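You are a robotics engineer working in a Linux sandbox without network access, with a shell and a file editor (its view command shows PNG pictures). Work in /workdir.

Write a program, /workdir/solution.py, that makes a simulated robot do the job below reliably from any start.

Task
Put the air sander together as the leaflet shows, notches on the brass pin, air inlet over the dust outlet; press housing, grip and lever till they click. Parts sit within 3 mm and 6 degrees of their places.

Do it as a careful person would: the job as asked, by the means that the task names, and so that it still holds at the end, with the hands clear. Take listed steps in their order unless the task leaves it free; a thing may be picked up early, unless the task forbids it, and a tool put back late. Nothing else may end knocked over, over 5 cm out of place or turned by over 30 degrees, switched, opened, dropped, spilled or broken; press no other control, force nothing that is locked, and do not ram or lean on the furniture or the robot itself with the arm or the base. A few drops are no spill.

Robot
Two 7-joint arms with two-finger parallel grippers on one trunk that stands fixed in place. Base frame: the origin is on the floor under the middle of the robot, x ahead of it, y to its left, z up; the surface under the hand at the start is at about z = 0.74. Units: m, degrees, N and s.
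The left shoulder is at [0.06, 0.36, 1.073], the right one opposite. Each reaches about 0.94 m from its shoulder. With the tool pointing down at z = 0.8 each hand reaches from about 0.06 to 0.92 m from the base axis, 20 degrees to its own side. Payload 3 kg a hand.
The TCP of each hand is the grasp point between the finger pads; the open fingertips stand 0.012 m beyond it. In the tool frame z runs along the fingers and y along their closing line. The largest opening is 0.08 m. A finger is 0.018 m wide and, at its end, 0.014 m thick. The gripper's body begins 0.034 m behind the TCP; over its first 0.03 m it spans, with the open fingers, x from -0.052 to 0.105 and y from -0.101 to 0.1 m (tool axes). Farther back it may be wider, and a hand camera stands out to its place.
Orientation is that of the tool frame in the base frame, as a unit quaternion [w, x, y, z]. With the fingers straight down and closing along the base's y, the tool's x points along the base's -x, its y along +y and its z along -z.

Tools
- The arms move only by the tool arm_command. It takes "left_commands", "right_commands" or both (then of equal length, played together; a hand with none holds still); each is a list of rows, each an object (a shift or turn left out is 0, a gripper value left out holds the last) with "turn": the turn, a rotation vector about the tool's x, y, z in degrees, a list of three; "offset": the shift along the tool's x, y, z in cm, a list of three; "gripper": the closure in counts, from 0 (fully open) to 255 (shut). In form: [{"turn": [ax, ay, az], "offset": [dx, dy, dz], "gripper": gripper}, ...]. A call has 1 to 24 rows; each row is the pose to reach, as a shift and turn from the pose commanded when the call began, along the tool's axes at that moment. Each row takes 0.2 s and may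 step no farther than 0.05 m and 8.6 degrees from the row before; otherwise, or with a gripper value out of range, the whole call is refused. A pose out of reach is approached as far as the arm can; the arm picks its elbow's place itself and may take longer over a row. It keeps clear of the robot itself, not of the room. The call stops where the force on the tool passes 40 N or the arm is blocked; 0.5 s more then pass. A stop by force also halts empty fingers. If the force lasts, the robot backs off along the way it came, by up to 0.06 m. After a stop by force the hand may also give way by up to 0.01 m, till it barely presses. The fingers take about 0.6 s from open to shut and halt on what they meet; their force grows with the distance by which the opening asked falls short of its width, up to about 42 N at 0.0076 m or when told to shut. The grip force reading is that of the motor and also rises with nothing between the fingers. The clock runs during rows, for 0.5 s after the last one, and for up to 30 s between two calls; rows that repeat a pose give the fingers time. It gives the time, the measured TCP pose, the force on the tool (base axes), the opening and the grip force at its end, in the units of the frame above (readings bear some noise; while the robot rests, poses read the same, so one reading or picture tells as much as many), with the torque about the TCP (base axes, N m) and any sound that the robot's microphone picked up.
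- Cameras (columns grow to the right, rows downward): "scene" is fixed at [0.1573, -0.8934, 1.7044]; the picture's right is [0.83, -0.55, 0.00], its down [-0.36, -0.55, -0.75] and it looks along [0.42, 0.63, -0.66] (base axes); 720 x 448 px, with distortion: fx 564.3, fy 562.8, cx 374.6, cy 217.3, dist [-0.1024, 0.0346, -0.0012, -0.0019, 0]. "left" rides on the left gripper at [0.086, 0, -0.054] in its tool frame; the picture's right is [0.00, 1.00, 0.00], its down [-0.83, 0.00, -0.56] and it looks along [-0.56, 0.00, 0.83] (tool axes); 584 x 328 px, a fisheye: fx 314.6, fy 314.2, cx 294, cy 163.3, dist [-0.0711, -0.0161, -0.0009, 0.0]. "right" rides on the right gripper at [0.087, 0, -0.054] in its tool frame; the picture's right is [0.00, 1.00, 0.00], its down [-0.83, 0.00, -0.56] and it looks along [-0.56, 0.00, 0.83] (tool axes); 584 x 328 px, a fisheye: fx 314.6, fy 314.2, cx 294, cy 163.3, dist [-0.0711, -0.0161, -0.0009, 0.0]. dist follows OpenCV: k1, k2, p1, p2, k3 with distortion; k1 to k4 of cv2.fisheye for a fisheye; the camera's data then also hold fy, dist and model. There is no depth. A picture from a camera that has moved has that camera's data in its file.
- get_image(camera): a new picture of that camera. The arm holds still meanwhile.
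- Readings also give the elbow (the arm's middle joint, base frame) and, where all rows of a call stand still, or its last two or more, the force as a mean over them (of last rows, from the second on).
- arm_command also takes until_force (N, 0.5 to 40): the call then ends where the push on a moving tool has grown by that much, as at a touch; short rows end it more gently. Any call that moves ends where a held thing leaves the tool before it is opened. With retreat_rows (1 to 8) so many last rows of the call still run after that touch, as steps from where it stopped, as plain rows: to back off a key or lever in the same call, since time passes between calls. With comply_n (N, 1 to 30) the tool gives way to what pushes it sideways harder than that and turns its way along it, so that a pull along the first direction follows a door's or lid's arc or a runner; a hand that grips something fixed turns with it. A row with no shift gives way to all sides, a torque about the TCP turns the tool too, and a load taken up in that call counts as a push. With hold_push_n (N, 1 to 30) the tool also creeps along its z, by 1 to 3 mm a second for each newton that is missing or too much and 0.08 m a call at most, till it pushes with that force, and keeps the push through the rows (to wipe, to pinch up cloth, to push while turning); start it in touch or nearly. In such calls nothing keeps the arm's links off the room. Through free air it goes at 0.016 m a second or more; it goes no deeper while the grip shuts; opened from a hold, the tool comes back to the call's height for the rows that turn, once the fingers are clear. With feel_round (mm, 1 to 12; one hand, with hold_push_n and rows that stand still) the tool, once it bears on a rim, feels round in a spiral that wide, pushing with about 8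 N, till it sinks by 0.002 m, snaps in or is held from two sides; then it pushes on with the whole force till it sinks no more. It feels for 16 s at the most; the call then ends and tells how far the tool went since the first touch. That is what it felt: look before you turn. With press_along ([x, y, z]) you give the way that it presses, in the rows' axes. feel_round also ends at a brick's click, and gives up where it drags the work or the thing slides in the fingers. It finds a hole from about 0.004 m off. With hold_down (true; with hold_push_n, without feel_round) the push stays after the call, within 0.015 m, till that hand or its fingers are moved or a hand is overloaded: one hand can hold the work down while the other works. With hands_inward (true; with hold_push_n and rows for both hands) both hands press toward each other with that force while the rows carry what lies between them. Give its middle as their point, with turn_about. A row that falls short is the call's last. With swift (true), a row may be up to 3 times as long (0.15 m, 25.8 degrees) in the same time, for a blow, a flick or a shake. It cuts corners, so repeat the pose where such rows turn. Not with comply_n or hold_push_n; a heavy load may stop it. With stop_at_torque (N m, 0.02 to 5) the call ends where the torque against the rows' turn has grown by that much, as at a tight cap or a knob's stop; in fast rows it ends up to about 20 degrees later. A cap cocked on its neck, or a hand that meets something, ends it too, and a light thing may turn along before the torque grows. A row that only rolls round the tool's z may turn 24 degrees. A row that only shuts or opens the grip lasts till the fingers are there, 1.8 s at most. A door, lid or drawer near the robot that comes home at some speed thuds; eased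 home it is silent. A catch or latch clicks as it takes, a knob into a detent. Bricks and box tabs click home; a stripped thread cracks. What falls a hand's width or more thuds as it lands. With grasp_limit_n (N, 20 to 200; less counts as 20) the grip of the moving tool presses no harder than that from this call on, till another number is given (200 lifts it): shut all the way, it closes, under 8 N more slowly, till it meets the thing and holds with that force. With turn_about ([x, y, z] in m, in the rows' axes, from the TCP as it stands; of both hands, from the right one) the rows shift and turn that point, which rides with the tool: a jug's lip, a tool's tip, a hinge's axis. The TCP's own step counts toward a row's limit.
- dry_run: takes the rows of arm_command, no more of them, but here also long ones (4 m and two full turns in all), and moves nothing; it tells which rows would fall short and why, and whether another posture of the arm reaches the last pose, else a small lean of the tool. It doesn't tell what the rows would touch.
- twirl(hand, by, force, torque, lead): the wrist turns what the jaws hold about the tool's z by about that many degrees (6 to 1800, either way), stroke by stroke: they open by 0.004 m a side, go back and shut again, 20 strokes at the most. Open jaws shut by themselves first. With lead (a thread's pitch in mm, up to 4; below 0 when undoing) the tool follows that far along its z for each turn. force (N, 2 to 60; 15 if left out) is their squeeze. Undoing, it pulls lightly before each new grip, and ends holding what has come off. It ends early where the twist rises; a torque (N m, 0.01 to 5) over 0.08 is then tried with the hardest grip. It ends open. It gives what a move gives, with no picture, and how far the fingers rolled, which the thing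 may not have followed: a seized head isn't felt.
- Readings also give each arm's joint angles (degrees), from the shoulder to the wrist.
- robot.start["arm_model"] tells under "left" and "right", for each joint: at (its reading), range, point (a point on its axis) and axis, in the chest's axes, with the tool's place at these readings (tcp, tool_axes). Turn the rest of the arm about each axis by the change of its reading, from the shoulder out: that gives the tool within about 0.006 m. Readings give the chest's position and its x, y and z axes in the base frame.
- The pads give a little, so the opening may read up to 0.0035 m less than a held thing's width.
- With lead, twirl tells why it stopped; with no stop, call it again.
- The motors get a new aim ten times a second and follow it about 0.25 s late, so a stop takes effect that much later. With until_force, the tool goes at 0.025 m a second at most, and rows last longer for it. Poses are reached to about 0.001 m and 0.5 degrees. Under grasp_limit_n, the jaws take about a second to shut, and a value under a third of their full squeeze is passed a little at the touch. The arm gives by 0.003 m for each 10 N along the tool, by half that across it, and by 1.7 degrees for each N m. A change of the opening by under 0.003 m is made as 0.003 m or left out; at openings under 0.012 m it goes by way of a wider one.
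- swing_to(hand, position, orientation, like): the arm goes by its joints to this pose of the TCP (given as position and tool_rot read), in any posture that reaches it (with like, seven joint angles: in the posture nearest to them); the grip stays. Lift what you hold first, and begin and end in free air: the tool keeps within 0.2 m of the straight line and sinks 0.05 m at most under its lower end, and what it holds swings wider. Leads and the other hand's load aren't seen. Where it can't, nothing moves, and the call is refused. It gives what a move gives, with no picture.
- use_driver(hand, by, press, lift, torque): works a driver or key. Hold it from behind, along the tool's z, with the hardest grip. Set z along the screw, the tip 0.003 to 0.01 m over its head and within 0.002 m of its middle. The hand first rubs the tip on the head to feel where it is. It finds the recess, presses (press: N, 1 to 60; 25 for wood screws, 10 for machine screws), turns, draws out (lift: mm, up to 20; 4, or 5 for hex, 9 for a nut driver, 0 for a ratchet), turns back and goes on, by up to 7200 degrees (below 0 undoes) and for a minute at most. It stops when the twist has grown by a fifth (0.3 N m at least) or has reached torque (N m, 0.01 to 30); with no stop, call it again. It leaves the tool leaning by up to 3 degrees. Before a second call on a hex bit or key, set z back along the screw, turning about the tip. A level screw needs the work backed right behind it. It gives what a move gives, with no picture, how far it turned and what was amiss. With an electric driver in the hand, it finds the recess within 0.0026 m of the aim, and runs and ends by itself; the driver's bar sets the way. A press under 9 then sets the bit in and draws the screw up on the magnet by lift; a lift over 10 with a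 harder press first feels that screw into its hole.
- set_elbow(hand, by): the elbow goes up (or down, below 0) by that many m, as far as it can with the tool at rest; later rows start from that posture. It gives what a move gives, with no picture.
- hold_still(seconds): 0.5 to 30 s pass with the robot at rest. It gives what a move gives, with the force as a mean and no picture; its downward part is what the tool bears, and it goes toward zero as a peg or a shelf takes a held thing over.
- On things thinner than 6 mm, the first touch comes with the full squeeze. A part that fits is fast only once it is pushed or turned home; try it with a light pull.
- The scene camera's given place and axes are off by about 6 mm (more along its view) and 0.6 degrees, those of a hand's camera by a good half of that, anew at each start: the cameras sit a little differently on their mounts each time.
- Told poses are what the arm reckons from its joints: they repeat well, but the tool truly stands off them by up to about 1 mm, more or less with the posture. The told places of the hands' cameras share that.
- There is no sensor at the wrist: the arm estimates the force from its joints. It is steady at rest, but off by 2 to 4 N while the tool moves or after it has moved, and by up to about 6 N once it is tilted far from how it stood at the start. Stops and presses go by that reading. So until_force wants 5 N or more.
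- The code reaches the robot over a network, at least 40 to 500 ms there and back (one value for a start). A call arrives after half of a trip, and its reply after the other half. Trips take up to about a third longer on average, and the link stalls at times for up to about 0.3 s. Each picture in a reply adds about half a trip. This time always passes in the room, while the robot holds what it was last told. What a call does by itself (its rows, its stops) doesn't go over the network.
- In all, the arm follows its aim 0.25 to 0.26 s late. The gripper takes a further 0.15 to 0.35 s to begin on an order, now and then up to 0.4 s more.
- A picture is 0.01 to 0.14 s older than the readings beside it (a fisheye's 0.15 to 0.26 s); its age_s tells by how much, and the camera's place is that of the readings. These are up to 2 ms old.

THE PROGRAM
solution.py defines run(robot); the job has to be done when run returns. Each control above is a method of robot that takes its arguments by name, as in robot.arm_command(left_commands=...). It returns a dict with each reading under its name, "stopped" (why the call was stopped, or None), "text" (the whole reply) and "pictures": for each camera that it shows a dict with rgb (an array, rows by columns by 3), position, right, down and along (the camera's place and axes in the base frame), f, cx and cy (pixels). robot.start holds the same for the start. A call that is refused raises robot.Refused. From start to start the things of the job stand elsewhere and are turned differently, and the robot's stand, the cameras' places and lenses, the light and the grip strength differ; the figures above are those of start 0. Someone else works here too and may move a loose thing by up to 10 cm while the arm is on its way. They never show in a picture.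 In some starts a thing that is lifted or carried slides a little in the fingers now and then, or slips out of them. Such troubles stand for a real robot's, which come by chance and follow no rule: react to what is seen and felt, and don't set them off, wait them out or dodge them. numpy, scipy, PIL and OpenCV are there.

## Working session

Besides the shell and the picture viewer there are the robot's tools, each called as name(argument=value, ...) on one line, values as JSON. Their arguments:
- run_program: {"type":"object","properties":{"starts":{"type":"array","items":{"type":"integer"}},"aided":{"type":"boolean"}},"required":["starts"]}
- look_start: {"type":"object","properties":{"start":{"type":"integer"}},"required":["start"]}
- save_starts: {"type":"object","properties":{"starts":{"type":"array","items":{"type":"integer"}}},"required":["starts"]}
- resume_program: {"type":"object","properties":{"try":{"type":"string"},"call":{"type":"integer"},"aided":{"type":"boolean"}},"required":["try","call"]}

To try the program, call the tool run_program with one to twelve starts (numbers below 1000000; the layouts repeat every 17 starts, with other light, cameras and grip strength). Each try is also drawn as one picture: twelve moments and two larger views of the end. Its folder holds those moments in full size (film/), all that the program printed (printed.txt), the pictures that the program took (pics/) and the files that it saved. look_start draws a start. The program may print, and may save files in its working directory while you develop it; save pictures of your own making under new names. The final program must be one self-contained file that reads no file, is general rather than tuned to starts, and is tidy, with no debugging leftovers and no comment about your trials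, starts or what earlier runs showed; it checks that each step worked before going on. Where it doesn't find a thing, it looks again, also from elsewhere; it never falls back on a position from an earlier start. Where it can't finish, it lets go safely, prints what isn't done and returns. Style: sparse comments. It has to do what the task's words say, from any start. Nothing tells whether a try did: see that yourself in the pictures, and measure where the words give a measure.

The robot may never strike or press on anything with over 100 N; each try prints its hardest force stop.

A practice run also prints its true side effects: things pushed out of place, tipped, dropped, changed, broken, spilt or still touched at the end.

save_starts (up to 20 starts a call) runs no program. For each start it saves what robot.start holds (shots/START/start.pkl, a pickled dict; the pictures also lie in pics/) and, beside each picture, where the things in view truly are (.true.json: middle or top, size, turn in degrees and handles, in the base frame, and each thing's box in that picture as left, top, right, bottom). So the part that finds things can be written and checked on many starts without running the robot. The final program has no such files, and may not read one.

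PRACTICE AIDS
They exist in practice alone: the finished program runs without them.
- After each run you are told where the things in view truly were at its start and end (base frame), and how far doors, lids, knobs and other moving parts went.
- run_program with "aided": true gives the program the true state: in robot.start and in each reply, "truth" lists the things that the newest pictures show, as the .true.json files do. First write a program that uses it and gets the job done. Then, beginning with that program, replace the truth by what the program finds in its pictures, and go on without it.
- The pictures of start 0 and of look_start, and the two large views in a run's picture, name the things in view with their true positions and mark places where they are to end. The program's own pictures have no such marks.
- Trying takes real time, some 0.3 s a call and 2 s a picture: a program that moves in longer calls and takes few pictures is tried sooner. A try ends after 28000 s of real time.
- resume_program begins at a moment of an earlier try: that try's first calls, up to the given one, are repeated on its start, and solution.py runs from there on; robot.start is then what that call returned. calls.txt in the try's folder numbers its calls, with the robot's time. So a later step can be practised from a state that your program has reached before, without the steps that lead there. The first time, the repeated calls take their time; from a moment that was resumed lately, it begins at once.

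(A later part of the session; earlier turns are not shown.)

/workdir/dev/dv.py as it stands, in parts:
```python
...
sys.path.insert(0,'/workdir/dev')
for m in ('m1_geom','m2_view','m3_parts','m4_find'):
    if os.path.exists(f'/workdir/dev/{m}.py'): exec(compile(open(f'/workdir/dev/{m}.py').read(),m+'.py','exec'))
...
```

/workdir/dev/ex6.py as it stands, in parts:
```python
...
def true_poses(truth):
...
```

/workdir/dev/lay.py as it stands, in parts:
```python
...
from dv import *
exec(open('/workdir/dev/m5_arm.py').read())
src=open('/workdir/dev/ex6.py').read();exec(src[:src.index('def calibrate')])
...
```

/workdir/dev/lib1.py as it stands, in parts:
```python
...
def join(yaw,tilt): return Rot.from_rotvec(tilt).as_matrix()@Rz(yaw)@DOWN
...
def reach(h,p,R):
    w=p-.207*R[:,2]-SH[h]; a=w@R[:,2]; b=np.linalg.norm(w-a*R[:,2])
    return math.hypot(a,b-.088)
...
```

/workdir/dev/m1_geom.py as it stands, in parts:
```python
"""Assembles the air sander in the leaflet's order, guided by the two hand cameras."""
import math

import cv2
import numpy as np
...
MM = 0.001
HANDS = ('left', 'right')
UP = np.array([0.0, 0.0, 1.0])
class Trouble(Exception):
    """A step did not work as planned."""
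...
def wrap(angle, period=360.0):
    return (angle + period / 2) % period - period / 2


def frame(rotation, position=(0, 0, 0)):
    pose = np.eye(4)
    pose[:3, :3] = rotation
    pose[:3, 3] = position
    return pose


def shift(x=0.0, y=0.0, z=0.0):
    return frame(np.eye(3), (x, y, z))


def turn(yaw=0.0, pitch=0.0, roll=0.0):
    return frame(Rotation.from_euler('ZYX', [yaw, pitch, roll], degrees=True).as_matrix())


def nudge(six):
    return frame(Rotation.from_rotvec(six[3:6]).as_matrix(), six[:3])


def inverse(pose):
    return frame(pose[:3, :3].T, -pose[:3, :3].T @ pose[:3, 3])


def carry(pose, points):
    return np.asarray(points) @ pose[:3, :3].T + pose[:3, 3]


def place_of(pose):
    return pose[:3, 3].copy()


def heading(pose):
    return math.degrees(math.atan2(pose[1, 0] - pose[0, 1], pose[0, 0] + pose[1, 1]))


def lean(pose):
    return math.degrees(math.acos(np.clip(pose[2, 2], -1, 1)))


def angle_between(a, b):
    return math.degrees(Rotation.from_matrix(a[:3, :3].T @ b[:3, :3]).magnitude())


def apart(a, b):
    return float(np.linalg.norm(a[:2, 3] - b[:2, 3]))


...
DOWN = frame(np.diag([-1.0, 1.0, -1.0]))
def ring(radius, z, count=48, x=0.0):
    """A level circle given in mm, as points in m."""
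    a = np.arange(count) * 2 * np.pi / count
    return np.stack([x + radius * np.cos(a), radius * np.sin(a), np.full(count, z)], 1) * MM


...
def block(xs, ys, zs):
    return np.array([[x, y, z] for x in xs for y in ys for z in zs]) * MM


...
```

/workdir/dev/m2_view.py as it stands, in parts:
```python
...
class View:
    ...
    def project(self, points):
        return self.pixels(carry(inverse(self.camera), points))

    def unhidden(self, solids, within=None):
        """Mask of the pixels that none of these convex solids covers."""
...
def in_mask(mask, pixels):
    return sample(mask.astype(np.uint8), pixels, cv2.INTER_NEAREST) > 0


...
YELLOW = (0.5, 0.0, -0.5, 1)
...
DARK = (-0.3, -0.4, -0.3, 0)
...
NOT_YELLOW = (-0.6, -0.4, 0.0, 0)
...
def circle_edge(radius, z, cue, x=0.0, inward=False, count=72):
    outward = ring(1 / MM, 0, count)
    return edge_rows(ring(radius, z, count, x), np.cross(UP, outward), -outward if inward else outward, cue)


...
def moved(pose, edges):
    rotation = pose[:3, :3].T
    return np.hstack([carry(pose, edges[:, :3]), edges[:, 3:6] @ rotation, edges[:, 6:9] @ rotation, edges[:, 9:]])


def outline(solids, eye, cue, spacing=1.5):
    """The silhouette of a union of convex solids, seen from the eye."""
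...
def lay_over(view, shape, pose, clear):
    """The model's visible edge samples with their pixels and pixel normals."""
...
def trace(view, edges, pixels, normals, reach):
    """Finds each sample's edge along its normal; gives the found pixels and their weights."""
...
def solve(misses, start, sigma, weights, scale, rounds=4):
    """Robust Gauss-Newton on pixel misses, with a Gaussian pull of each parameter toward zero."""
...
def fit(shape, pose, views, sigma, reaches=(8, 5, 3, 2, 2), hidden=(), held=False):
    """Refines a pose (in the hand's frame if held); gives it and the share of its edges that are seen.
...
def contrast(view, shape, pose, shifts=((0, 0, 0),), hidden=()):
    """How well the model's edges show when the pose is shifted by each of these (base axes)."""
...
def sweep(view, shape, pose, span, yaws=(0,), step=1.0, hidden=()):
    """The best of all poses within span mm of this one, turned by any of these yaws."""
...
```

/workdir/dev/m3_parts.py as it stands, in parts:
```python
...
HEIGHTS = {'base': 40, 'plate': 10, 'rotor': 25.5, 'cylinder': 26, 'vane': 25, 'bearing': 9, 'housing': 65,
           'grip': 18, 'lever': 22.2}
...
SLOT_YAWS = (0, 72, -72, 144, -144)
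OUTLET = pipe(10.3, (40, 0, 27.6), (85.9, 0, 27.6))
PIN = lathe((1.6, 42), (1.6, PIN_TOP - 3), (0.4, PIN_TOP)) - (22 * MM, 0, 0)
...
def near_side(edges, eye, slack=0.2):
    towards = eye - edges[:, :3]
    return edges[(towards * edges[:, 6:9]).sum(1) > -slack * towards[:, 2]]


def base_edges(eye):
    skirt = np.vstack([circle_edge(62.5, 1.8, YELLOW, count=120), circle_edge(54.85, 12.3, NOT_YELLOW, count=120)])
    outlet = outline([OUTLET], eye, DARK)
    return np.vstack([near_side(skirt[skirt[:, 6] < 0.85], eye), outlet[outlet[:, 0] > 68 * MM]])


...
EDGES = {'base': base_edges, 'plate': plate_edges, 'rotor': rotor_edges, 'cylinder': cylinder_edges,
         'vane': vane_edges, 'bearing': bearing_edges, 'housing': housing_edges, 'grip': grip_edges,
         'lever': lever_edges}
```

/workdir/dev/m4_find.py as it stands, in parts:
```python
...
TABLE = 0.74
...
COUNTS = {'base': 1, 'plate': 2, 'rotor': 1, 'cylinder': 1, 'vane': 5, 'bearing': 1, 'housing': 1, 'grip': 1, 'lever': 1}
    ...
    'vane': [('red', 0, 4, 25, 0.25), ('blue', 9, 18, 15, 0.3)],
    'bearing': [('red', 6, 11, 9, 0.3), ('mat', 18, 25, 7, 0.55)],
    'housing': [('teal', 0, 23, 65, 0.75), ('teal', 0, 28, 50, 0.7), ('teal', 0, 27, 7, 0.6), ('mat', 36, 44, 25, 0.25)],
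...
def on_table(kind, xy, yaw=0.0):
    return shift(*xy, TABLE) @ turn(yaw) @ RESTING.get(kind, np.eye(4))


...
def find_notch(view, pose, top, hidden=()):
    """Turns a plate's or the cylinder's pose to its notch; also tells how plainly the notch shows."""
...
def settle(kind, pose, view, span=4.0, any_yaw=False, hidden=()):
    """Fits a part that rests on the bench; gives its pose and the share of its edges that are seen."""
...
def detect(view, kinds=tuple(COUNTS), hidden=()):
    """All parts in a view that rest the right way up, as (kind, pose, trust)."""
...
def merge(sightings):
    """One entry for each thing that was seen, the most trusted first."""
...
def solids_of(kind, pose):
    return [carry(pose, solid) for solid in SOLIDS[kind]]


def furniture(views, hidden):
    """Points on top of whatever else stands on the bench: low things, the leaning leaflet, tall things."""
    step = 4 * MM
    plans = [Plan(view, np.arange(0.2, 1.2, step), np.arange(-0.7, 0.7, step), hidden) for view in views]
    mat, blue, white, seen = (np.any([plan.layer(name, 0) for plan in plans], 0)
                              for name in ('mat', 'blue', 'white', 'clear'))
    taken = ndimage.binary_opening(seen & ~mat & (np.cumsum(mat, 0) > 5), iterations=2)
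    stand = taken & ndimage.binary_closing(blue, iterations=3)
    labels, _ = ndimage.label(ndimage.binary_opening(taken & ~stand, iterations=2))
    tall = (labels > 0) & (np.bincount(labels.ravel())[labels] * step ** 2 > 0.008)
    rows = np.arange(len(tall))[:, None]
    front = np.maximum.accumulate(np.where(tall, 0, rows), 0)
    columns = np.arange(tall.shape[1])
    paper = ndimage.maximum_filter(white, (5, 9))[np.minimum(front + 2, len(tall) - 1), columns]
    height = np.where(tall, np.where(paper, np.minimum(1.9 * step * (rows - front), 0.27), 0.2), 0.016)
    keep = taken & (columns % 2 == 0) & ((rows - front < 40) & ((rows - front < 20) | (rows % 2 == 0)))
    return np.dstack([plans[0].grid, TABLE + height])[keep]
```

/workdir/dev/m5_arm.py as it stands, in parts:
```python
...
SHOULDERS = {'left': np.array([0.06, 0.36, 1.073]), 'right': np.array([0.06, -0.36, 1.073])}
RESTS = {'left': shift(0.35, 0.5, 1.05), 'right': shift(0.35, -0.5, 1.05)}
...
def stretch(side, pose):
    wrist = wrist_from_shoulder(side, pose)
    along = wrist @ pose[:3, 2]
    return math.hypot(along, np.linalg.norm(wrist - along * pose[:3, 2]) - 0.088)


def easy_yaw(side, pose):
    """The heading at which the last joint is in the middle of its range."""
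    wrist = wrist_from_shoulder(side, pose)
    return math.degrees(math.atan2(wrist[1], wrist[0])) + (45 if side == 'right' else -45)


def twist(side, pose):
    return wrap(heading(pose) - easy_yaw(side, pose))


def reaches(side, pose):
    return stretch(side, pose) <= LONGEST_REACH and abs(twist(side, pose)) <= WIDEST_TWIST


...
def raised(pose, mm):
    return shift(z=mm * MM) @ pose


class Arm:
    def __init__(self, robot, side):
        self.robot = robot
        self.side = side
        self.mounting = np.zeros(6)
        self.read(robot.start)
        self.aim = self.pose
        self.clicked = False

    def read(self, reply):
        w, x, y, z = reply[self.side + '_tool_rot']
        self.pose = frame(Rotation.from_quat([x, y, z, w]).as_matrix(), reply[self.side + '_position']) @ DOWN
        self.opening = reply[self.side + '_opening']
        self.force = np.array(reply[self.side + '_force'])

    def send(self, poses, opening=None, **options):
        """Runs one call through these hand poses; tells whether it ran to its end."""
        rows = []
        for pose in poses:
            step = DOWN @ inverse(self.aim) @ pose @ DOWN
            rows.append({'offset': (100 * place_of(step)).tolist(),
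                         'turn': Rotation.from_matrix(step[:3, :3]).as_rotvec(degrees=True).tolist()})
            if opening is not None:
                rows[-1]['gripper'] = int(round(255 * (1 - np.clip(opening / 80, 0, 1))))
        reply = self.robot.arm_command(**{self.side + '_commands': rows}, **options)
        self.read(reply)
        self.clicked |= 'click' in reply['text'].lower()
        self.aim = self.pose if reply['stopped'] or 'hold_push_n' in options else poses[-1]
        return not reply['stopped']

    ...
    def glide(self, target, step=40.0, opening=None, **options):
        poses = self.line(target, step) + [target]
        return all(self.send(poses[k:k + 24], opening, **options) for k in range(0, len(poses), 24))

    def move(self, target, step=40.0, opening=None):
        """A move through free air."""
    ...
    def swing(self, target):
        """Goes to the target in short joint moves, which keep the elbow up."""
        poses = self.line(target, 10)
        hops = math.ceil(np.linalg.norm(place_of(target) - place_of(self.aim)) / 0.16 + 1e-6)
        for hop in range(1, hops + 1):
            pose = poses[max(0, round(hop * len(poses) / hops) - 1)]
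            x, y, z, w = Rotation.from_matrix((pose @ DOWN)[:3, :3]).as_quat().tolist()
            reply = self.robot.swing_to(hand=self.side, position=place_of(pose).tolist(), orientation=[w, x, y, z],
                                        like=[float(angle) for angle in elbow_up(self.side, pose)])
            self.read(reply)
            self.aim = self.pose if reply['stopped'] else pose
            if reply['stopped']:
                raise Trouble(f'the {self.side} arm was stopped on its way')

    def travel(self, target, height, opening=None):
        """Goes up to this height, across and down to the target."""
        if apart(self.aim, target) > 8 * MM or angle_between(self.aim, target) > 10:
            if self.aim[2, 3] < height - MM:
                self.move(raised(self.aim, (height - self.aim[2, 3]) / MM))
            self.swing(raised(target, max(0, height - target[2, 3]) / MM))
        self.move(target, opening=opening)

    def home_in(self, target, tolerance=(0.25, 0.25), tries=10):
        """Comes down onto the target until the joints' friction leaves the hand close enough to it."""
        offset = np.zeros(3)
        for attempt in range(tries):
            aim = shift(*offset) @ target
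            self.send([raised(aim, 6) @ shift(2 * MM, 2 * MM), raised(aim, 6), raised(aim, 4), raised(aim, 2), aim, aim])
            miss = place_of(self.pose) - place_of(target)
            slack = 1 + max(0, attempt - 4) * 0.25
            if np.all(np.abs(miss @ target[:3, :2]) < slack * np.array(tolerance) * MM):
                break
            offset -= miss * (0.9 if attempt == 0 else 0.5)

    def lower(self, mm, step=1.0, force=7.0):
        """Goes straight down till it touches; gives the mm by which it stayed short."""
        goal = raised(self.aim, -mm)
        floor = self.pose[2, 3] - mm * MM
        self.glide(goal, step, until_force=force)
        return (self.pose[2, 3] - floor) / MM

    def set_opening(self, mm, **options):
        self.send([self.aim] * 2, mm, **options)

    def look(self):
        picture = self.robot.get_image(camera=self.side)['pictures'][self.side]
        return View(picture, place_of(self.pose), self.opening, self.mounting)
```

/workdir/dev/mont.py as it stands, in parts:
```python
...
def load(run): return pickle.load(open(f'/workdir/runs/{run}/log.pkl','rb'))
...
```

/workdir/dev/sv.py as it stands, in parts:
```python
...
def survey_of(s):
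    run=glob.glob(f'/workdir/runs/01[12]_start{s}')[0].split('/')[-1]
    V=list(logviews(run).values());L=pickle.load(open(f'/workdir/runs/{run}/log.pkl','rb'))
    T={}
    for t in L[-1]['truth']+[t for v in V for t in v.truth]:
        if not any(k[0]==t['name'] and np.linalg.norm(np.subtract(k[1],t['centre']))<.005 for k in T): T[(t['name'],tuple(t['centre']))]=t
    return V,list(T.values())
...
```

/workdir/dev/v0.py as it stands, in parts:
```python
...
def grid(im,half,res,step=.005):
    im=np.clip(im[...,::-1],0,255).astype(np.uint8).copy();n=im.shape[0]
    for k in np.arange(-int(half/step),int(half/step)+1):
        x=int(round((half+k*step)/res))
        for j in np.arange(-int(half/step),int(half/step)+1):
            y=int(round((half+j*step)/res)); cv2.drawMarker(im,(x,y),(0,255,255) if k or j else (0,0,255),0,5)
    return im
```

View /workdir/dev/a.png

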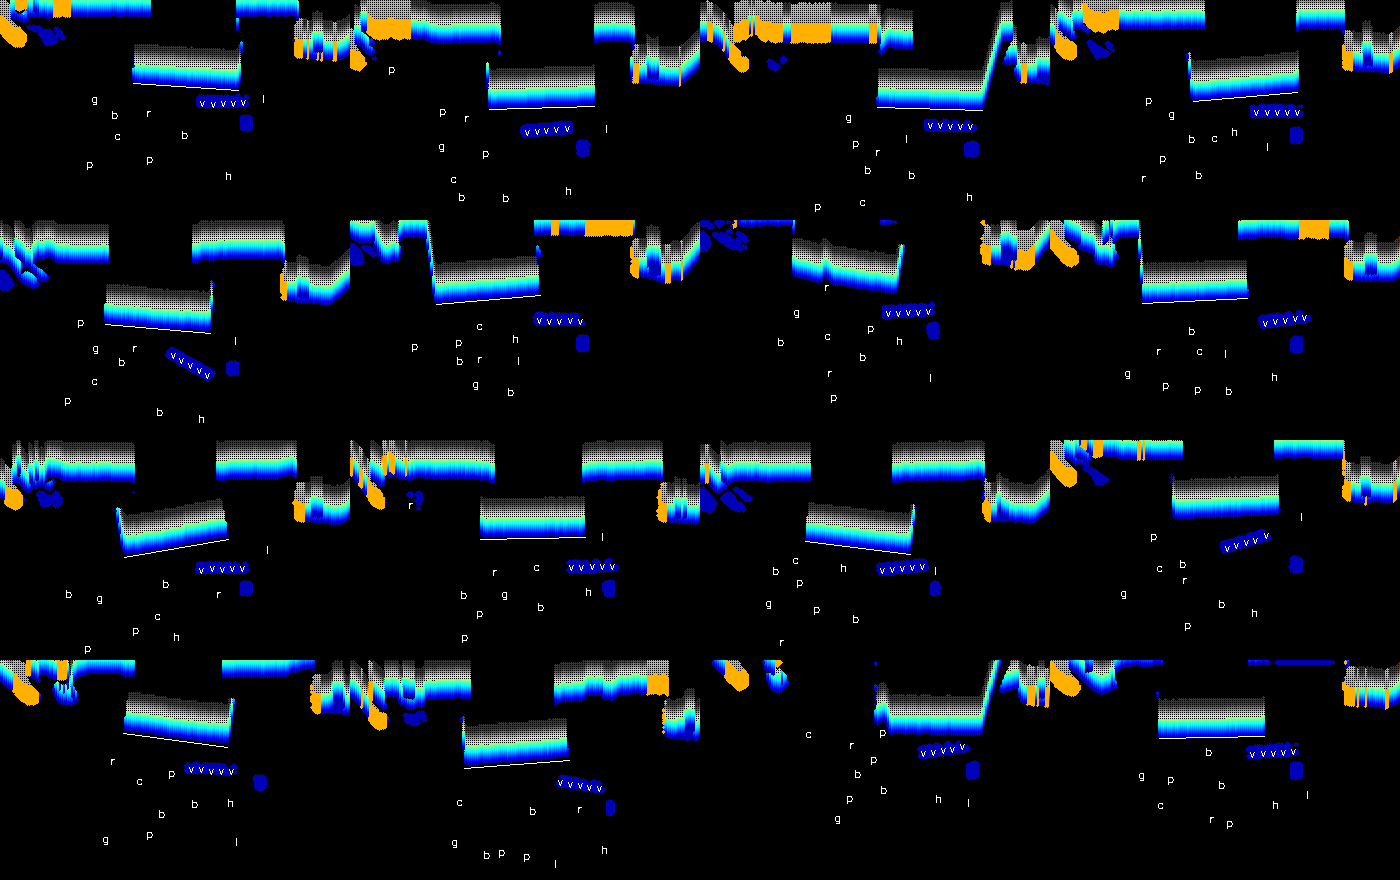

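```bash
cd /workdir/dev; python3 - <<'EOF'
s=open('m4_find.py').read()
s=s.replace('''    """Points on top of whatever else stands on the bench: low things, the leaning leaflet, tall things."""''','''    """Points on top of whatever else stands on the bench, and spots of open mat."""''')
s=s.replace("step ** 2 > 0.008)","step ** 2 > 0.006)")
s=s.replace('''    paper = ndimage.maximum_filter(white, (5, 9))[np.minimum(front + 2, len(tall) - 1), columns]
''','''    # The leaflet leans back from its white lower edge; other tall things count as upright.
    paper = ndimage.maximum_filter(white, (5, 9))[np.minimum(front + 2, len(tall) - 1), columns]
''')
s=s.replace('''    return np.dstack([plans[0].grid, TABLE + height])[keep]''','''    open_mat = ndimage.binary_erosion(ndimage.binary_fill_holes(mat) & ~taken, np.ones((3, 3)), iterations=15)
    return np.dstack([plans[0].grid, TABLE + height])[keep], plans[0].grid[::6, ::6][open_mat[::6, ::6]]''')
s=s.replace("    'bearing': [('red', 6, 11, 9, 0.3)","    'bearing': [('red', 6, 11, 9, 0.25)")
open('m4_find.py','w').write(s)

s=open('m5_arm.py').read()
s=s.replace("        self.mounting = np.zeros(6)\n","        self.mounting = np.zeros(6)\n        self.height_error = 0.0\n")
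s=s.replace('''        self.pose = frame(Rotation.from_quat([x, y, z, w]).as_matrix(), reply[self.side + '_position']) @ DOWN
''','''        position = np.array(reply[self.side + '_position']) - self.height_error * UP
        self.pose = frame(Rotation.from_quat([x, y, z, w]).as_matrix(), position) @ DOWN
''')
s=s.replace("        self.force = np.array(reply[self.side + '_force'])\n","")
s=s.replace("        self.clicked |= 'click' in reply['text'].lower()\n","        self.clicked |= bool(re.search(r'heard:.*(snap|click)', reply['text']))\n")
s=s.replace("position=place_of(pose).tolist(), orientation=[w, x, y, z],\n                                        like=","position=(place_of(pose) + self.height_error * UP).tolist(),\n                                        orientation=[w, x, y, z], like=")
s=s.replace("self.aim = self.pose if reply['stopped'] or 'hold_push_n' in options else poses[-1]","self.aim = self.pose if reply['stopped'] else poses[-1]")
a=s.index("    def travel(self");b=s.index("    def home_in")
s=s[:a]+s[b:]
s=s.replace('''    def lower(self, mm, step=1.0, force=7.0):
        """Goes straight down till it touches; gives the mm by which it stayed short."""
        goal = raised(self.aim, -mm)
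        floor = self.pose[2, 3] - mm * MM
        self.glide(goal, step, until_force=force)
        return (self.pose[2, 3] - floor) / MM
''','''    def lower(self, target, step=1.5, force=7.0):
        """Goes along the fingers to the target's depth, or till it touches; gives the mm left."""
        axis = self.aim[:3, 2]
        self.glide(shift(*axis * (axis @ place_of(target - self.aim))) @ self.aim, step, until_force=force)
        return float(axis @ place_of(self.pose - target)) / MM
''')
s=s.replace('''            self.send([raised(aim, 6) @ shift(2 * MM, 2 * MM), raised(aim, 6), raised(aim, 4), raised(aim, 2), aim, aim])
''','''            steps = ((1.5, 6), (0, 6), (0, 4), (0, 2), (0, 0), (0, 0))
            if not self.send([aim @ shift(side * MM, side * MM, up * MM) for side, up in steps]):
                raise Trouble(f'the {self.side} arm was stopped on its way')
''')
open('m5_arm.py','w').write(s)
s=open('m1_geom.py').read().replace("import math\n","import math\nimport re\n");open('m1_geom.py','w').write(s)
EOF
cat > m6_plan.py <<'EOF'

# ---------------------------------------------------------------- choosing grips

CRUISE = TABLE + 0.2

# Height of the TCP on the part, opening on the way in, opening asked, opening read when held (mm).
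Hold = namedtuple('Hold', 'height wide tight width')
HOLDS = {
    'plate': Hold(15.5, 68, 0, 46.8), 'rotor': Hold(24, 54, 0, 32.9), 'cylinder': Hold(24, 68, 0, 47.4),
    'vane': Hold(31, 16, 0, 2.1), 'bearing': Hold(14.5, 44, 0, 22.4), 'housing': Hold(48, 80, 0, 57.2),
    'grip': Hold(15, 80, 54, 54.5), 'lever': Hold(24.5, 44, 0, 20.5),
}

# Where a part goes in the base's frame, and how far above that it first engages and is let go (mm).
Step = namedtuple('Step', 'name kind seat entry release')
STEPS = [
    Step('lower end plate', 'plate', shift(z=40 * MM), 57, 10.5),
    Step('rotor', 'rotor', shift(z=50 * MM), 47, -1),
    Step('cylinder', 'cylinder', shift(-0.2 * MM, 0, 50 * MM), 35.5, -1),
    *(Step(f'vane {k + 1}', 'vane', turn(yaw) @ shift(12.4 * MM, 0, 50 * MM), 25.5, 17.5 if abs(yaw) > 100 else 9.5)
      for k, yaw in enumerate(SLOT_YAWS)),
    Step('upper end plate', 'plate', shift(z=76 * MM), 21, -1),
    Step('bearing', 'bearing', shift(z=86 * MM), 11, -1),
    Step('housing', 'housing', shift(z=40 * MM), 46, -1),
    Step('palm grip', 'grip', shift(z=93 * MM), 12, -1),
    Step('lever', 'lever', shift(49.3 * MM, 0, 100.5 * MM), 7.5, -1),
]
CLICKING = ('housing', 'grip', 'lever')

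# pick: the hand in the frame of the lying part; held: the part in the hand's frame; twirl: its turn on its seat.
Grip = namedtuple('Grip', 'arm pick held twirl')


def clearance(pose, opening, points):
    """The gap in mm between these points and the hand with all that is above it."""
    x, y, z = carry(inverse(pose), points).T / MM
    near = (np.abs(x) < 200) & (np.abs(y) < 200)
    if not near.any():
        return 60.0
    x, y, z = x[near], np.abs(y[near]), z[near]
    boxes = ((-10, 10, opening / 2 + 16, -12), (-12, 12, opening / 2 + 34, 12), (-105, 52, 101, 34), (-120, 65, 105, 64))
    gaps = np.array([[np.maximum(back - x, x - front), y - side, bottom - z] for back, front, side, bottom in boxes])
    return float(min(60, (np.linalg.norm(np.maximum(gaps, 0), axis=1) + np.minimum(gaps.max(1), 0)).min()))


def strain(side, pose):
    """A cost that is zero for easy poses and infinite out of reach."""
    if not reaches(side, pose) or pose[1, 3] * (1 if side == 'right' else -1) > 0.22:
        return math.inf
    return (twist(side, pose) / 100) ** 4 + (max(0, stretch(side, pose) - 0.62) / 0.06) ** 2


def crowding(gap):
    return math.inf if gap < 2 else (max(0, 25 - gap) / 8) ** 2


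def grips_to_fit(step):
    """Ways to take a part so that it can go straight to its seat, as (cost, pick, held, twirl)."""
    kind, up = step.kind, shift(z=HOLDS[step.kind].height * MM)
    if kind == 'vane':
        # The fingers sit outward of the vane's middle to clear the shaft. A leaning hand tips the vane in its pocket.
        pivot = shift(z=4.5 * MM)
        for flip, lean_by, facing in itertools.product((0, 180), (0, 4, -4, 8, -8, 11, -11, 14, -14), (0, 180)):
            hand = shift(3 * MM if facing == 0 else -3 * MM) @ up
            yield (abs(lean_by) / 4 + (facing == 0), turn(flip) @ pivot @ turn(0, 0, lean_by) @ inverse(pivot) @ hand,
                   inverse(hand), facing)
        return
    if kind == 'lever':
        hands = [(yaw == 0, shift(-4 * MM) @ up @ turn(yaw)) for yaw in (0, 180)]
    else:
        widest = {'plate': 60, 'cylinder': 60, 'housing': 40}.get(kind, 90)
        hands = [((abs(wrap(yaw, 180)) / 40) ** 2 * (widest < 90), up @ turn(yaw))
                 for yaw in range(0, 360, 10) if abs(wrap(yaw, 180)) <= widest]
    twirls = {'rotor': SLOT_YAWS, 'bearing': range(0, 360, 45), 'grip': range(0, 360, 45)}.get(kind, (0,))
    for (cost, hand), twirl in itertools.product(hands, twirls):
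        if kind != 'rotor' or abs(wrap(twirl + heading(hand), 180)) < 45:
            yield cost, hand, inverse(hand), twirl


def grips_to_shift(kind):
    """Ways to take a part only to put it down elsewhere; the hand may lean."""
    height = HOLDS[kind].height
    yaws = {'lever': (0, 180), 'housing': (0, 20, -20, 40, -40, 180, 160, -160, 140, -140)}.get(kind, range(0, 360, 10))
    for yaw, pitch, back in itertools.product(yaws, (0, 10, -10, 20, -20, 30, -30), (4, 24) if kind == 'lever' else (0,)):
        low = max(height, 2.5 + 12 * math.cos(math.radians(pitch)) + 9 * abs(math.sin(math.radians(pitch))))
        hand = shift(-back * MM, 0, low * MM) @ turn(yaw, pitch)
        yield abs(pitch) / 5, hand, inverse(hand), 0
EOF
cat > m7_job.py <<'EOF'

# ---------------------------------------------------------------- the job

class Thing:
    def __init__(self, kind, pose):
        self.kind = kind
        self.pose = pose


class Job:
    def __init__(self, robot):
        self.robot = robot
        self.arms = [Arm(robot, side) for side in HANDS]
        self.loose = []
        self.base = None
        self.stack = []
        self.furniture = np.zeros((0, 3))
        self.spots = np.zeros((0, 2))

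    # ------------------------------------------------------------ getting about

    def stack_solids(self, base=None):
        base = self.base if base is None else base
        return [solid for kind, seat in self.stack for solid in solids_of(kind, base @ seat)]

    def obstacles(self, without=(), sander=True):
        solids = [solid for thing in self.loose if thing not in without for solid in solids_of(thing.kind, thing.pose)]
        if sander and self.base is not None:
            solids += solids_of('base', self.base) + self.stack_solids()
        return np.vstack([self.furniture, *solids])

    def park(self, arm):
        if apart(arm.aim, RESTS[arm.side]) > 10 * MM:
            self.cross(arm, RESTS[arm.side])

    def cross(self, arm, target):
        """Lifts the hand to cruising height and takes it over to the target, round the leaflet."""
        if arm.aim[2, 3] < CRUISE - MM:
            if arm.aim[2, 3] < TABLE + 0.08:
                arm.move(arm.aim @ shift(z=40 * MM))
            arm.move(raised(arm.aim, (CRUISE - arm.aim[2, 3]) / MM))
        target = raised(target, max(0.0, CRUISE - target[2, 3]) / MM)
        if min(clearance(pose, 80, self.furniture) for pose in arm.line(target, 30)) < 20:
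            nearest = min(arm.aim[0, 3], target[0, 3], 0.72) - 0.1
            for end in (arm.aim, target):
                arm.swing(shift(nearest - end[0, 3]) @ end)
        arm.swing(target)

    def travel(self, arm, target, opening=None):
        for other in self.arms:
            if other is not arm:
                self.park(other)
        if apart(arm.aim, target) > 12 * MM or angle_between(arm.aim, target) > 12:
            self.cross(arm, target)
        arm.move(target, opening=opening)

    def viewpoints(self, point, height, arms=None):
        """Hand poses that show a point from about this height, as (cost, arm, pose), the best first."""
        points, options = self.obstacles(), []
        for arm, yaw, back in itertools.product(arms or self.arms, range(0, 360, 30), (0, 50, 100)):
            ahead = 0.68 * (height + 54) - 86 + back
            pose = shift(*point[:3]) @ turn(yaw) @ shift(-ahead * MM, 0, height * MM)
            cost = strain(arm.side, pose)
            if cost < math.inf:
                cost += crowding(clearance(pose, 80, points) - 10) + back / 25 + abs(wrap(yaw)) / 90
                options.append((cost + 2 * (apart(arm.aim, RESTS[arm.side]) < 10 * MM), arm, pose))
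        return sorted((option for option in options if option[0] < math.inf), key=lambda option: option[0])

    # ------------------------------------------------------------ looking

    def survey(self, extra=0.0):
        """Looks over the whole bench and notes where everything is."""
        views = []
        for arm, spots in zip(self.arms[::-1], (((0.62, -0.28), (0.38, -0.25)),
                                                ((0.38, 0.28), (0.38, 0.0), (0.62, 0.0), (0.62, 0.3)))):
            for x, y in spots:
                self.travel(arm, shift(x + 0.04 * np.sin(extra), y + 0.06 * np.sin(2 * extra), TABLE + 0.3), 80)
                views.append(arm.look())
        hidden = self.stack_solids()
        found = merge([sighting for view in views for sighting in detect(view)])
        bases = [pose for kind, pose, _ in found if kind == 'base']
        if bases and (self.base is None or apart(bases[0], self.base) > 10 * MM):
            self.base = bases[0]
        self.loose = []
        for kind, pose, trust in found:
            room = COUNTS[kind] - sum(thing.kind == kind for thing in self.loose) - sum(k == kind for k, _ in self.stack)
            if kind != 'base' and room > 0 and trust > 0.25 and not self.on_sander(pose):
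                self.loose.append(Thing(kind, pose))
        return views

    def on_sander(self, pose):
        return self.base is not None and apart(pose, self.base) < 60 * MM

    def map_bench(self, views):
        solids = [solid for thing in self.loose for solid in solids_of(thing.kind, thing.pose)]
        self.furniture, self.spots = furniture(views, solids + solids_of('base', self.base) + self.stack_solids())

    def update(self, view, hidden=()):
        """Brings the places of the loose things up to date with a view."""
        for kind, pose, trust in merge(detect(view, hidden=hidden)):
            if kind == 'base':
                if apart(pose, self.base) > 8 * MM and trust > 0.3:
                    self.base = pose
                continue
            if trust < 0.3 or self.on_sander(pose):
                continue
            known = sorted((thing for thing in self.loose if thing.kind == kind), key=lambda thing: apart(thing.pose, pose))
            if known and apart(known[0].pose, pose) < 8 * MM:
                continue
            gone = [thing for thing in known if apart(thing.pose, pose) < 0.15 and self.vacated(view, thing, hidden)]
            if gone:
                gone[0].pose = pose
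            elif len(known) + sum(k == kind for k, _ in self.stack) < COUNTS[kind]:
                self.loose.append(Thing(kind, pose))
            elif COUNTS[kind] == 1 and known and trust > 0.6:
                known[0].pose = pose

    def vacated(self, view, thing, hidden=()):
        pixels = view.project(carry(thing.pose, ring(1, HEIGHTS[thing.kind])))
        return in_mask(view.unhidden(hidden, view.clear), pixels).all() and settle(thing.kind, thing.pose, view)[1] < 0.45

    def calibrate(self, arm):
        """Finds how the camera sits on the hand, and the bench's height, from views all round the base."""
        views, poses = [], []
        middle = shift(*place_of(self.base)) @ turn(easy_yaw(arm.side, raised(self.base, 130)))
        for yaw, ahead, up, pitch in ((0, 0, 210, 0), (-120, 0, 135, 0), (-60, 0, 135, 0), (-40, -40, 150, -25),
                                      (0, 0, 135, 0), (40, 30, 150, 20), (60, -40, 150, -25), (120, 0, 135, 0)):
            pose = middle @ turn(yaw) @ shift(ahead * MM, 0, up * MM) @ turn(0, pitch)
            if reaches(arm.side, pose) and clearance(pose, 80, self.obstacles()) > 15:
                self.travel(arm, pose) if not views else arm.swing(pose)
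                arm.move(pose)
                views.append(arm.look())
                guess = sweep(views[-1], bare_base_edges, self.base, 12, step=2)
                found, share = fit(bare_base_edges, guess, views[-1:], (5, 5, 5, 1, 1, 0))
                if share < 0.5:
                    raise Trouble('the base is not where it was')
                poses.append(found)
        if len(views) < 4:
            raise Trouble('there is no room to look at the base')
        yaws = range(0, 360, 3)
        yaw = yaws[np.argmax([sum(contrast(view, pointer_edges, pose @ turn(yaw))[0] for view, pose in zip(views, poses))
                              for yaw in yaws])]
        base, share = calibrate_camera(views, [pose @ turn(yaw) for pose in poses], self.base @ turn(yaw))
        if share < 0.7:
            arm.mounting[:] = 0
            raise Trouble('the views of the base do not agree')
        arm.set_height_error(base[2, 3] - TABLE)
        self.base = on_table('base', base[:2, 3], heading(base))

    def locate_base(self, view, hidden=()):
        """Refines the base's pose from a view; tells whether it is where it was thought to be."""
        pose, share = fit(base_edges, self.base, [view], (3, 3, 0, 0, 0, 1), (6, 3, 2), [*hidden, *self.stack_solids()])
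        if share > 0.7:
            self.base = pose
        return share > 0.7

    def find_base(self, arm):
        """Looks for the base from above and from several sides, after it has moved."""
        carried = solids_of(*arm.load) if arm.load else []
        tried = []
        for _ in range(6):
            options = [pose for _, _, pose in self.viewpoints(place_of(self.base), 240, [arm])
                       if all(angle_between(pose, old) > 50 or apart(pose, old) > 0.06 for old in tried)]
            if not options:
                break
            tried.append(options[0])
            self.travel(arm, options[0])
            view = arm.look()
            hidden = [carry(view.hand, solid) for solid in carried]
            found = merge(detect(view, ('base',), hidden))
            if found:
                self.base = found[0][1]
                if self.locate_base(view, hidden) and contrast(view, outlet_edges, self.base, hidden=hidden)[0] > 0.6:
                    return
        raise Trouble('the base cannot be found')

    def inspect(self, kind, thing=None):
        """Finds a part of this kind and looks closely till its turn is certain."""
        for attempt in range(7):
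            if thing not in self.loose:
                if not any(other.kind == kind for other in self.loose):
                    self.survey(attempt + 1)
                choices = [other for other in self.loose if other.kind == kind]
                if not choices:
                    continue
                thing, tried = min(choices, key=lambda other: other.pose[0, 3] - 0.2 * other.pose[1, 3]), []
            elif attempt == 0:
                tried = []
            options = [(arm, pose) for _, arm, pose in self.viewpoints(place_of(thing.pose), 110 + HEIGHTS[kind])
                       if all(angle_between(pose, old) > 50 for old in tried)]
            if not options or len(tried) > 2:
                self.loose.remove(thing)
                continue
            arm, pose = options[0]
            tried.append(pose)
            self.travel(arm, pose, 80)
            view = arm.look()
            self.update(view)
            pose, share = settle(kind, thing.pose, view, 6, kind != 'vane')
            if share > 0.7:
                thing.pose = pose
                if kind not in ('plate', 'cylinder') or find_notch(view, pose, HEIGHTS[kind])[1] > 0.15:
                    return thing
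            elif self.vacated(view, thing):
                self.scan_round(thing)
        raise Trouble(f'no {kind} can be found')

    def scan_round(self, thing):
        """Looks from higher up for a thing that has left its place."""
        place = place_of(thing.pose)
        self.loose.remove(thing)
        for _, arm, pose in self.viewpoints(place, 290)[:1]:
            self.travel(arm, pose, 80)
            self.update(arm.look())

    # ------------------------------------------------------------ planning

    def best_grip(self, thing, ways, seat=None, without=()):
        hold = HOLDS[thing.kind]
        points = self.obstacles((thing, *without))
        points = points[np.linalg.norm(points[:, :2] - thing.pose[:2, 3], axis=1) < 0.22]
        if thing.kind == 'vane':
            points = points[(points[:, 2] > TABLE + 35 * MM) | (np.linalg.norm(points[:, :2] - thing.pose[:2, 3], axis=1) > 0.06)]
        gaps, best = {}, (math.inf, None)
        for (cost, pick, held, twirl), arm in itertools.product(ways, self.arms):
            hand = thing.pose @ pick
            cost += strain(arm.side, hand) + 1.5 * (apart(arm.aim, RESTS[arm.side]) < 10 * MM)
            if seat is not None:
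                placing = self.base @ seat @ turn(twirl) @ inverse(held)
                cost += strain(arm.side, placing)
            if cost < best[0]:
                if pick.tobytes() not in gaps:
                    gaps[pick.tobytes()] = clearance(hand, hold.wide, points) if lowest_corner(hand) > TABLE + 15 * MM else 0
                cost += crowding(gaps[pick.tobytes()])
            if cost < best[0] and seat is not None:
                cost += crowding(clearance(placing, hold.wide, self.furniture))
            if cost < best[0]:
                best = (cost, Grip(arm, pick, held, twirl))
        return best[1]

    def make_way(self, thing, step):
        """Moves the part, or what is in its way, to where the hand has room."""
        shifting = list(grips_to_shift(thing.kind)) if thing.kind != 'vane' else []
        grip = self.best_grip(thing, shifting)
        if grip is None:
            others = sorted((other for other in self.loose if other is not thing and other.kind != 'vane'),
                            key=lambda other: apart(other.pose, thing.pose) - HEIGHTS[other.kind] * MM)
            blockers = [other for other in others[:3] if self.best_grip(thing, shifting, without=(other,))
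                        or self.best_grip(thing, grips_to_fit(step), step.seat, (other,))]
            if not blockers:
                raise Trouble(f'the {step.name} cannot be reached')
            thing = self.inspect(blockers[0].kind, blockers[0])
            grip = self.best_grip(thing, grips_to_shift(thing.kind))
            if grip is None:
                raise Trouble(f'the {thing.kind} cannot be moved out of the way')
        self.pick(thing, grip)
        self.put_aside(grip.arm)

    # ------------------------------------------------------------ handling

    def pick(self, thing, grip):
        arm, hold = grip.arm, HOLDS[thing.kind]
        self.travel(arm, thing.pose @ grip.pick @ shift(z=55 * MM), hold.wide)
        view = arm.look()
        pose, share = settle(thing.kind, thing.pose, view, 3)
        if share < 0.6 or apart(pose, thing.pose) > 5 * MM:
            raise Trouble(f'the {thing.kind} has moved')
        thing.pose = pose
        hand = pose @ grip.pick
        arm.move(hand @ shift(z=26 * MM))
        arm.home_in(hand @ shift(z=20 * MM), (0.4, 0.4))
        if arm.lower(hand, 2.5) > 1.5:
            raise Trouble(f'the hand met something on its way to the {thing.kind}')
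        held = inverse(arm.pose) @ hand @ grip.held
        held[1, 3] = grip.held[1, 3]
        arm.set_opening(hold.tight)
        if abs(arm.opening / MM - hold.width) > (1.0 if thing.kind == 'vane' else 3.0):
            arm.set_opening(hold.wide)
            raise Trouble(f'the fingers missed the {thing.kind}')
        self.loose.remove(thing)
        arm.load = (thing.kind, held)
        arm.move(arm.aim @ shift(z=40 * MM), 8)
        self.check_hold(arm, arm.look())

    def check_hold(self, arm, view):
        kind, held = arm.load
        if arm.opening / MM < HOLDS[kind].width - (1.0 if kind == 'vane' else 4.0):
            raise Trouble(f'the {kind} has slipped out')
        sigma = {'vane': (0.3, 0.5, 0.3, 0, 0, 0), 'grip': (1, 0, 0, 0, 0, 0)}.get(kind, (2, 1, 0.3, 0.3, 0.3, 2))
        pose, share = fit(EDGES[kind], held, [view], sigma, (4, 3, 2), held=True)
        arm.load = (kind, pose)

    def put_aside(self, arm):
        """Sets what the hand holds down on open mat."""
        kind, held = arm.load
        points, best = self.obstacles(), (math.inf, None)
        tall = points[points[:, 2] > TABLE + 40 * MM]
        for spot in self.spots:
            room = np.linalg.norm(points[:, :2] - spot, axis=1).min() / MM - (70 if kind in ('housing', 'lever') else 30)
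            far = min(np.linalg.norm((points if kind == 'housing' else tall)[:, :2] - spot, axis=1).min() / MM, 200)
            if room < 25:
                continue
            for yaw in range(0, 360, 45):
                pose = on_table(kind, spot, yaw)
                hand = pose @ inverse(held)
                cost = (strain(arm.side, hand) + (200 - far) / 15 + max(0, 70 - room) / 15 + apart(hand, arm.aim) / 0.15
                        + 20 * max(0, np.linalg.norm(spot - SHOULDERS[arm.side][:2]) - 0.65) + 30 * max(0, 0.42 - spot[0]))
                if cost < best[0] and clearance(hand, 80, points) > 20:
                    best = (cost, pose)
        if best[1] is None:
            raise Trouble(f'there is no room to put the {kind} down')
        hand = best[1] @ inverse(held)
        self.travel(arm, raised(hand, 20))
        arm.glide(raised(hand, -2), 1.5, until_force=6)
        self.let_go(arm)
        self.loose.append(Thing(kind, best[1]))

    def let_go(self, arm):
        kind, _ = arm.load
        arm.load = None
        arm.set_opening(14 if kind == 'vane' else HOLDS[kind].width + 14)
        arm.move(arm.aim @ shift(z=55 * MM), 10)

    def aim_point(self, arm, step, twirl):
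        """Where the held part has to go, from a view taken just above the sander."""
        for _ in range(3):
            above = raised(self.base @ step.seat @ turn(twirl) @ inverse(arm.load[1]), step.entry + 45)
            if not reaches(arm.side, above):
                raise Trouble('the seat is out of reach')
            self.travel(arm, above)
            view = arm.look()
            self.check_hold(arm, view)
            hidden = solids_of(step.kind, view.hand @ arm.load[1])
            if self.locate_base(view, hidden):
                break
            self.find_base(arm)
        else:
            raise Trouble('the base does not stay put')
        seat = step.seat
        carrier = {'vane': 'rotor', 'grip': 'housing', 'lever': 'housing'}.get(step.kind)
        if carrier:
            nominal = next(other.seat for other in STEPS if other.kind == carrier)
            seat = self.refit(carrier, view, hidden) @ inverse(nominal) @ seat
        return self.base @ seat @ turn(twirl)

    def refit(self, kind, view, hidden=()):
        """Measures a fitted part anew; gives its pose in the base's frame."""
        index = max(k for k, entry in enumerate(self.stack) if entry[0] == kind)
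        if kind == 'rotor':
            hidden = [*hidden, *solids_of('base', self.base)[2:]]
        pose, share = fit(EDGES[kind], self.base @ self.stack[index][1], [view], (1, 1, 0, 0, 0, 3), (4, 3, 2), hidden)
        if share < 0.5:
            raise Trouble(f'the {kind} is not to be seen in its place')
        self.stack[index] = (kind, inverse(self.base) @ pose)
        return self.stack[index][1]

    def insert(self, arm, step, twirl):
        goal = self.aim_point(arm, step, twirl)
        held = arm.load[1]
        tolerance = {'vane': (0.5, 0.12), 'lever': (0.2, 0.2)}.get(step.kind, (0.25, 0.25))
        if step.kind == 'vane':
            offsets = [(0, y) for y in (0, 0.35, -0.35, 0.7, -0.7, 1.05, -1.05)]
        else:
            offsets = [(0, 0)] + [(r * math.cos(a), r * math.sin(a)) for r in (0.6, 1.2) for a in np.arange(6) * math.pi / 3 + r]
        arm.clicked = False
        arm.move(raised(goal @ inverse(held), step.entry + 9))
        for x, y in offsets:
            hand = goal @ shift(x * MM, y * MM) @ inverse(held)
            arm.home_in(raised(hand, step.entry + 2), tolerance)
            left = arm.lower(raised(hand, step.release), 1.0 if step.entry < 30 else 1.5) + step.release
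            if step.kind == 'bearing' and left > 1:
                left = arm.lower(raised(hand, -7), 1.0, 22) - 7
            if left < {'housing': 5, 'grip': 10, 'lever': 4.5}.get(step.kind, step.release + 2.5):
                break
            arm.move(raised(arm.aim, step.entry + 4 - left), 4)
        else:
            raise Trouble(f'the {step.name} does not go in')
        self.let_go(arm)

    def press(self, arm, step):
        """Presses a part with the shut fingers till it clicks."""
        top = raised(frame(turn(heading(arm.aim))[:3, :3], place_of(self.base @ step.seat)), HEIGHTS[step.kind] + 12)
        arm.move(raised(top, 25), opening=0)
        left = arm.lower(raised(top, -4), 1.5, 6) - 4
        if left > 6:
            raise Trouble(f'the {step.name} stands too high')
        for force in (18, 28, 36):
            if arm.clicked and left < 1.5:
                break
            left = arm.lower(raised(top, -14), 1.0, force) - 14
        arm.move(raised(top, 45), 10, 80)
        if not arm.clicked:
            raise Trouble(f'the {step.name} did not click')

    def check_seat(self, arm, step):
        view = arm.look()
        self.stack.append((step.kind, step.seat))
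        if not self.locate_base(view):
            self.find_base(arm)
        if step.kind == 'vane':
            return
        hidden = solids_of('base', self.base)[2:] if step.kind not in CLICKING else []
        pose, share = fit(EDGES[step.kind], self.base @ step.seat, [view], (0.5, 0.5, 4, 0, 0, 3), hidden=hidden)

    def assemble(self, step):
        thing = None
        for _ in range(4):
            thing = self.inspect(step.kind, thing)
            grip = self.best_grip(thing, grips_to_fit(step), step.seat)
            if grip:
                break
            self.make_way(thing, step)
        else:
            raise Trouble(f'the {step.name} cannot be reached')
        self.pick(thing, grip)
        self.insert(grip.arm, step, grip.twirl)
        if step.kind in CLICKING:
            self.press(grip.arm, step)
        self.check_seat(grip.arm, step)

    def prepare(self):
        views = self.survey()
        if self.base is None:
            raise Trouble('the base cannot be found')
        self.map_bench(views)
        for arm in self.arms:
            self.calibrate(arm)
        self.map_bench(views)

    def work(self):
        self.prepare()
        for step in STEPS:
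            self.assemble(step)
        for arm in self.arms:
            self.park(arm)
EOF
python3 - <<'EOF'
s=open('/workdir/dev/m1_geom.py').read().replace("import math\nimport re\n","import itertools\nimport math\nimport re\nfrom collections import namedtuple\n");open('/workdir/dev/m1_geom.py','w').write(s)
s=open('/workdir/dev/m3_parts.py').read()
s=s.replace('''def base_edges(eye):
    skirt = np.vstack([circle_edge(62.5, 1.8, YELLOW, count=120), circle_edge(54.85, 12.3, NOT_YELLOW, count=120)])
    outlet = outline([OUTLET], eye, DARK)
    return np.vstack([near_side(skirt[skirt[:, 6] < 0.85], eye), outlet[outlet[:, 0] > 68 * MM]])
''','''def outlet_edges(eye):
    outlet = outline([OUTLET], eye, DARK)
    return outlet[outlet[:, 0] > 68 * MM]


def pointer_edges(eye):
    return np.vstack([outlet_edges(eye), outline([PIN], eye, YELLOW, spacing=3)])


def base_edges(eye):
    skirt = np.vstack([circle_edge(62.5, 1.8, YELLOW, count=120), circle_edge(54.85, 12.3, NOT_YELLOW, count=120)])
    return np.vstack([near_side(skirt[skirt[:, 6] < 0.85], eye), outlet_edges(eye)])
''')
open('/workdir/dev/m3_parts.py','w').write(s)
s=open('/workdir/dev/m4_find.py').read()
s+='''

def calibrate_camera(views, poses, base):
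    """Sets the mounting that these views share so that they all show one base; gives it and the worst view's share."""
    mounting = views[0].mounting
    sigma = [4 * MM] * 3 + [math.radians(0.5)] * 3 + [10 * MM, 10 * MM, 4 * MM, 0, 0, 0.1]
    x = np.concatenate([mounting, np.zeros(6)])
    for scales in ((20, 3, 0.5), (0.5,), (0.5,)):
        marks = []
        for view, pose in zip(views, poses):
            edges, pixels, normals = lay_over(view, bare_base_edges, pose, view.clear)
            marks.append((view, edges[:, :3], normals, *trace(view, edges, pixels, normals, 3)))

        def misses(x, join=np.concatenate):
            mounting[:] = x[:6]
            return join([((view.project(carry(base @ nudge(x[6:]), points)) - found) * normals).sum(1)
                         for view, points, normals, found, _ in marks])

        for scale in scales:
            x = solve(misses, x, sigma, np.concatenate([mark[4] for mark in marks]), scale)
        share = min(np.mean(np.abs(miss) < 1.5) for miss in misses(x, list))
        poses = [base @ nudge(x[6:])] * len(views)
    return poses[0], float(share)
'''
open('/workdir/dev/m4_find.py','w').write(s)
s=open('/workdir/dev/m5_arm.py').read()
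s=s.replace("        self.clicked = False\n","        self.clicked = False\n        self.load = None\n",1)
s=s.replace('''    def send(self''','''    def set_height_error(self, error):
        self.height_error += error
        self.pose, self.aim = raised(self.pose, -error / MM), raised(self.aim, -error / MM)

    def send(self''')
open('/workdir/dev/m5_arm.py','w').write(s)
s=open('/workdir/dev/m6_plan.py').read()
s=s.replace('''def strain(side''','''def lowest_corner(pose):
    return carry(pose, block((-105, 52), (-101, 101), (34,)))[:, 2].min()


def strain(side''')
open('/workdir/dev/m6_plan.py','w').write(s)
s=open('/workdir/dev/dv.py').read()
s=s.replace("('m1_geom','m2_view','m3_parts','m4_find')","('m1_geom','m2_view','m3_parts','m4_find','m5_arm','m6_plan','m7_job')")
open('/workdir/dev/dv.py','w').write(s)
EOF
cat > p1.py <<'EOF'
from sv import *
import time
class Fake:
    start=pickle.load(open('/workdir/shots/0/start.pkl','rb'))
for s in range(34,51):
    V,tr=survey_of(s);W=true_poses(tr);J=Job(Fake())
    for a in J.arms: a.aim=RESTS[a.side]
    J.base=W['base'][0];J.loose=[Thing(k,on_table(k,p[:2,3],heading(p))) for k,v in W.items() if k!='base' for p in v];J.map_bench(V);t=time.time()
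    line=f'{s} spots {len(J.spots)}'
    for st in STEPS:
        th=min([x for x in J.loose if x.kind==st.kind],key=lambda o:o.pose[0,3]-.2*o.pose[1,3])
        g=J.best_grip(th,grips_to_fit(st),st.seat)
        if g: line+=f' {st.kind[:2]}{g.arm.side[0].upper()}'+(f'{lean(th.pose@g.pick):.0f}' if st.kind=='vane' else '')
        else:
            g=J.best_grip(th,grips_to_shift(st.kind)) if st.kind!='vane' else None
            if g: line+=f' *{st.kind}:shift{lean(th.pose@g.pick):.0f}*'
            else:
                b=[o.kind for o in J.loose if o is not th and o.kind!='vane' and J.best_grip(th,grips_to_fit(st),st.seat,(o,))];line+=f' *{st.kind}:blocked{b}*'
        if not J.viewpoints(place_of(th.pose),110+HEIGHTS[st.kind]): line+='(noview)'
        J.loose.remove(th);J.stack.append((st.kind,st.seat))
    print(line,f'{time.time()-t:.1f}s')
EOF
python3 p1.py
```

```text
34 spots 1066 plL roL cyL vaR11 vaR14 vaR14 vaR14 vaR14 plL beL hoR grL *lever:shift4* 0.2s
35 spots 886 plL roL cyL vaL0 vaL0 vaR0 vaR0 vaR0 plL beL hoR grL leR 0.3s
36 spots 924 plL roL cyR vaR14 vaR14 vaR14 vaR14 vaR14 plL beR hoR grL leR 0.3s
37 spots 1008 plL roL cyL vaR8 vaR11 vaR11 vaR8 vaR4 plL beL hoL grL leR 0.3s
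38 spots 853 plL roL cyL vaL0 vaR0 vaL0 vaR0 vaR0 plL beL hoR grL leR 0.3s
39 spots 1042 plL roL cyL vaR4 vaR0 vaR0 vaR0 vaR0 plL beL hoL grL *lever:blocked[]* 0.2s
40 spots 1047 plR roL cyL *vane:blocked['housing']* *vane:blocked['housing']* *vane:blocked['housing']* vaR4 vaR0 plL beL hoR grL leR 0.3s
41 spots 1026 plL roL cyL vaR0 vaR0 vaR0 vaR0 vaR0 plL beL hoR grL *lever:shift14* 0.2s
42 spots 901 plL roR cyL vaR0 vaR0 vaR0 vaR0 vaR0 plL beL hoR grL leR 0.3s
43 spots 942 plL roL cyR vaR8 vaR8 vaR8 vaR8 vaR0 plR beL hoR grL *lever:shift14* 0.3s
44 spots 904 plL roL cyL vaR14 vaR14 vaL14 vaR14 vaR14 plL beL hoL grL leR 0.3s
45 spots 1036 plL roL cyL vaL4 vaR4 vaR11 vaR14 vaR14 plL beL hoL grL leR 0.3s
46 spots 1073 plR roL cyL vaR0 vaR8 vaR11 vaR11 vaR11 plL beL hoR grL leR 0.3s
47 spots 948 plR roR cyL vaR0 vaR0 vaR0 vaR0 vaR0 plL beL hoR grL leL 0.3s
48 spots 1065 plL *rotor:shift20* *cylinder:shift20* vaR14 vaR14 vaR14 vaR14 vaR14 *plate:shift10* beL hoR grR leR 0.3s
49 spots 1036 plL roL cyL vaR11 vaR14 vaR14 vaR8 vaR0 plL *bearing:shift30* hoR grL leR 0.3s
50 spots 1062 plL roR cyL vaR0 vaR0 vaR0 vaR0 vaR0 plL beL hoR grL *lever:blocked[]* 0.3s
```

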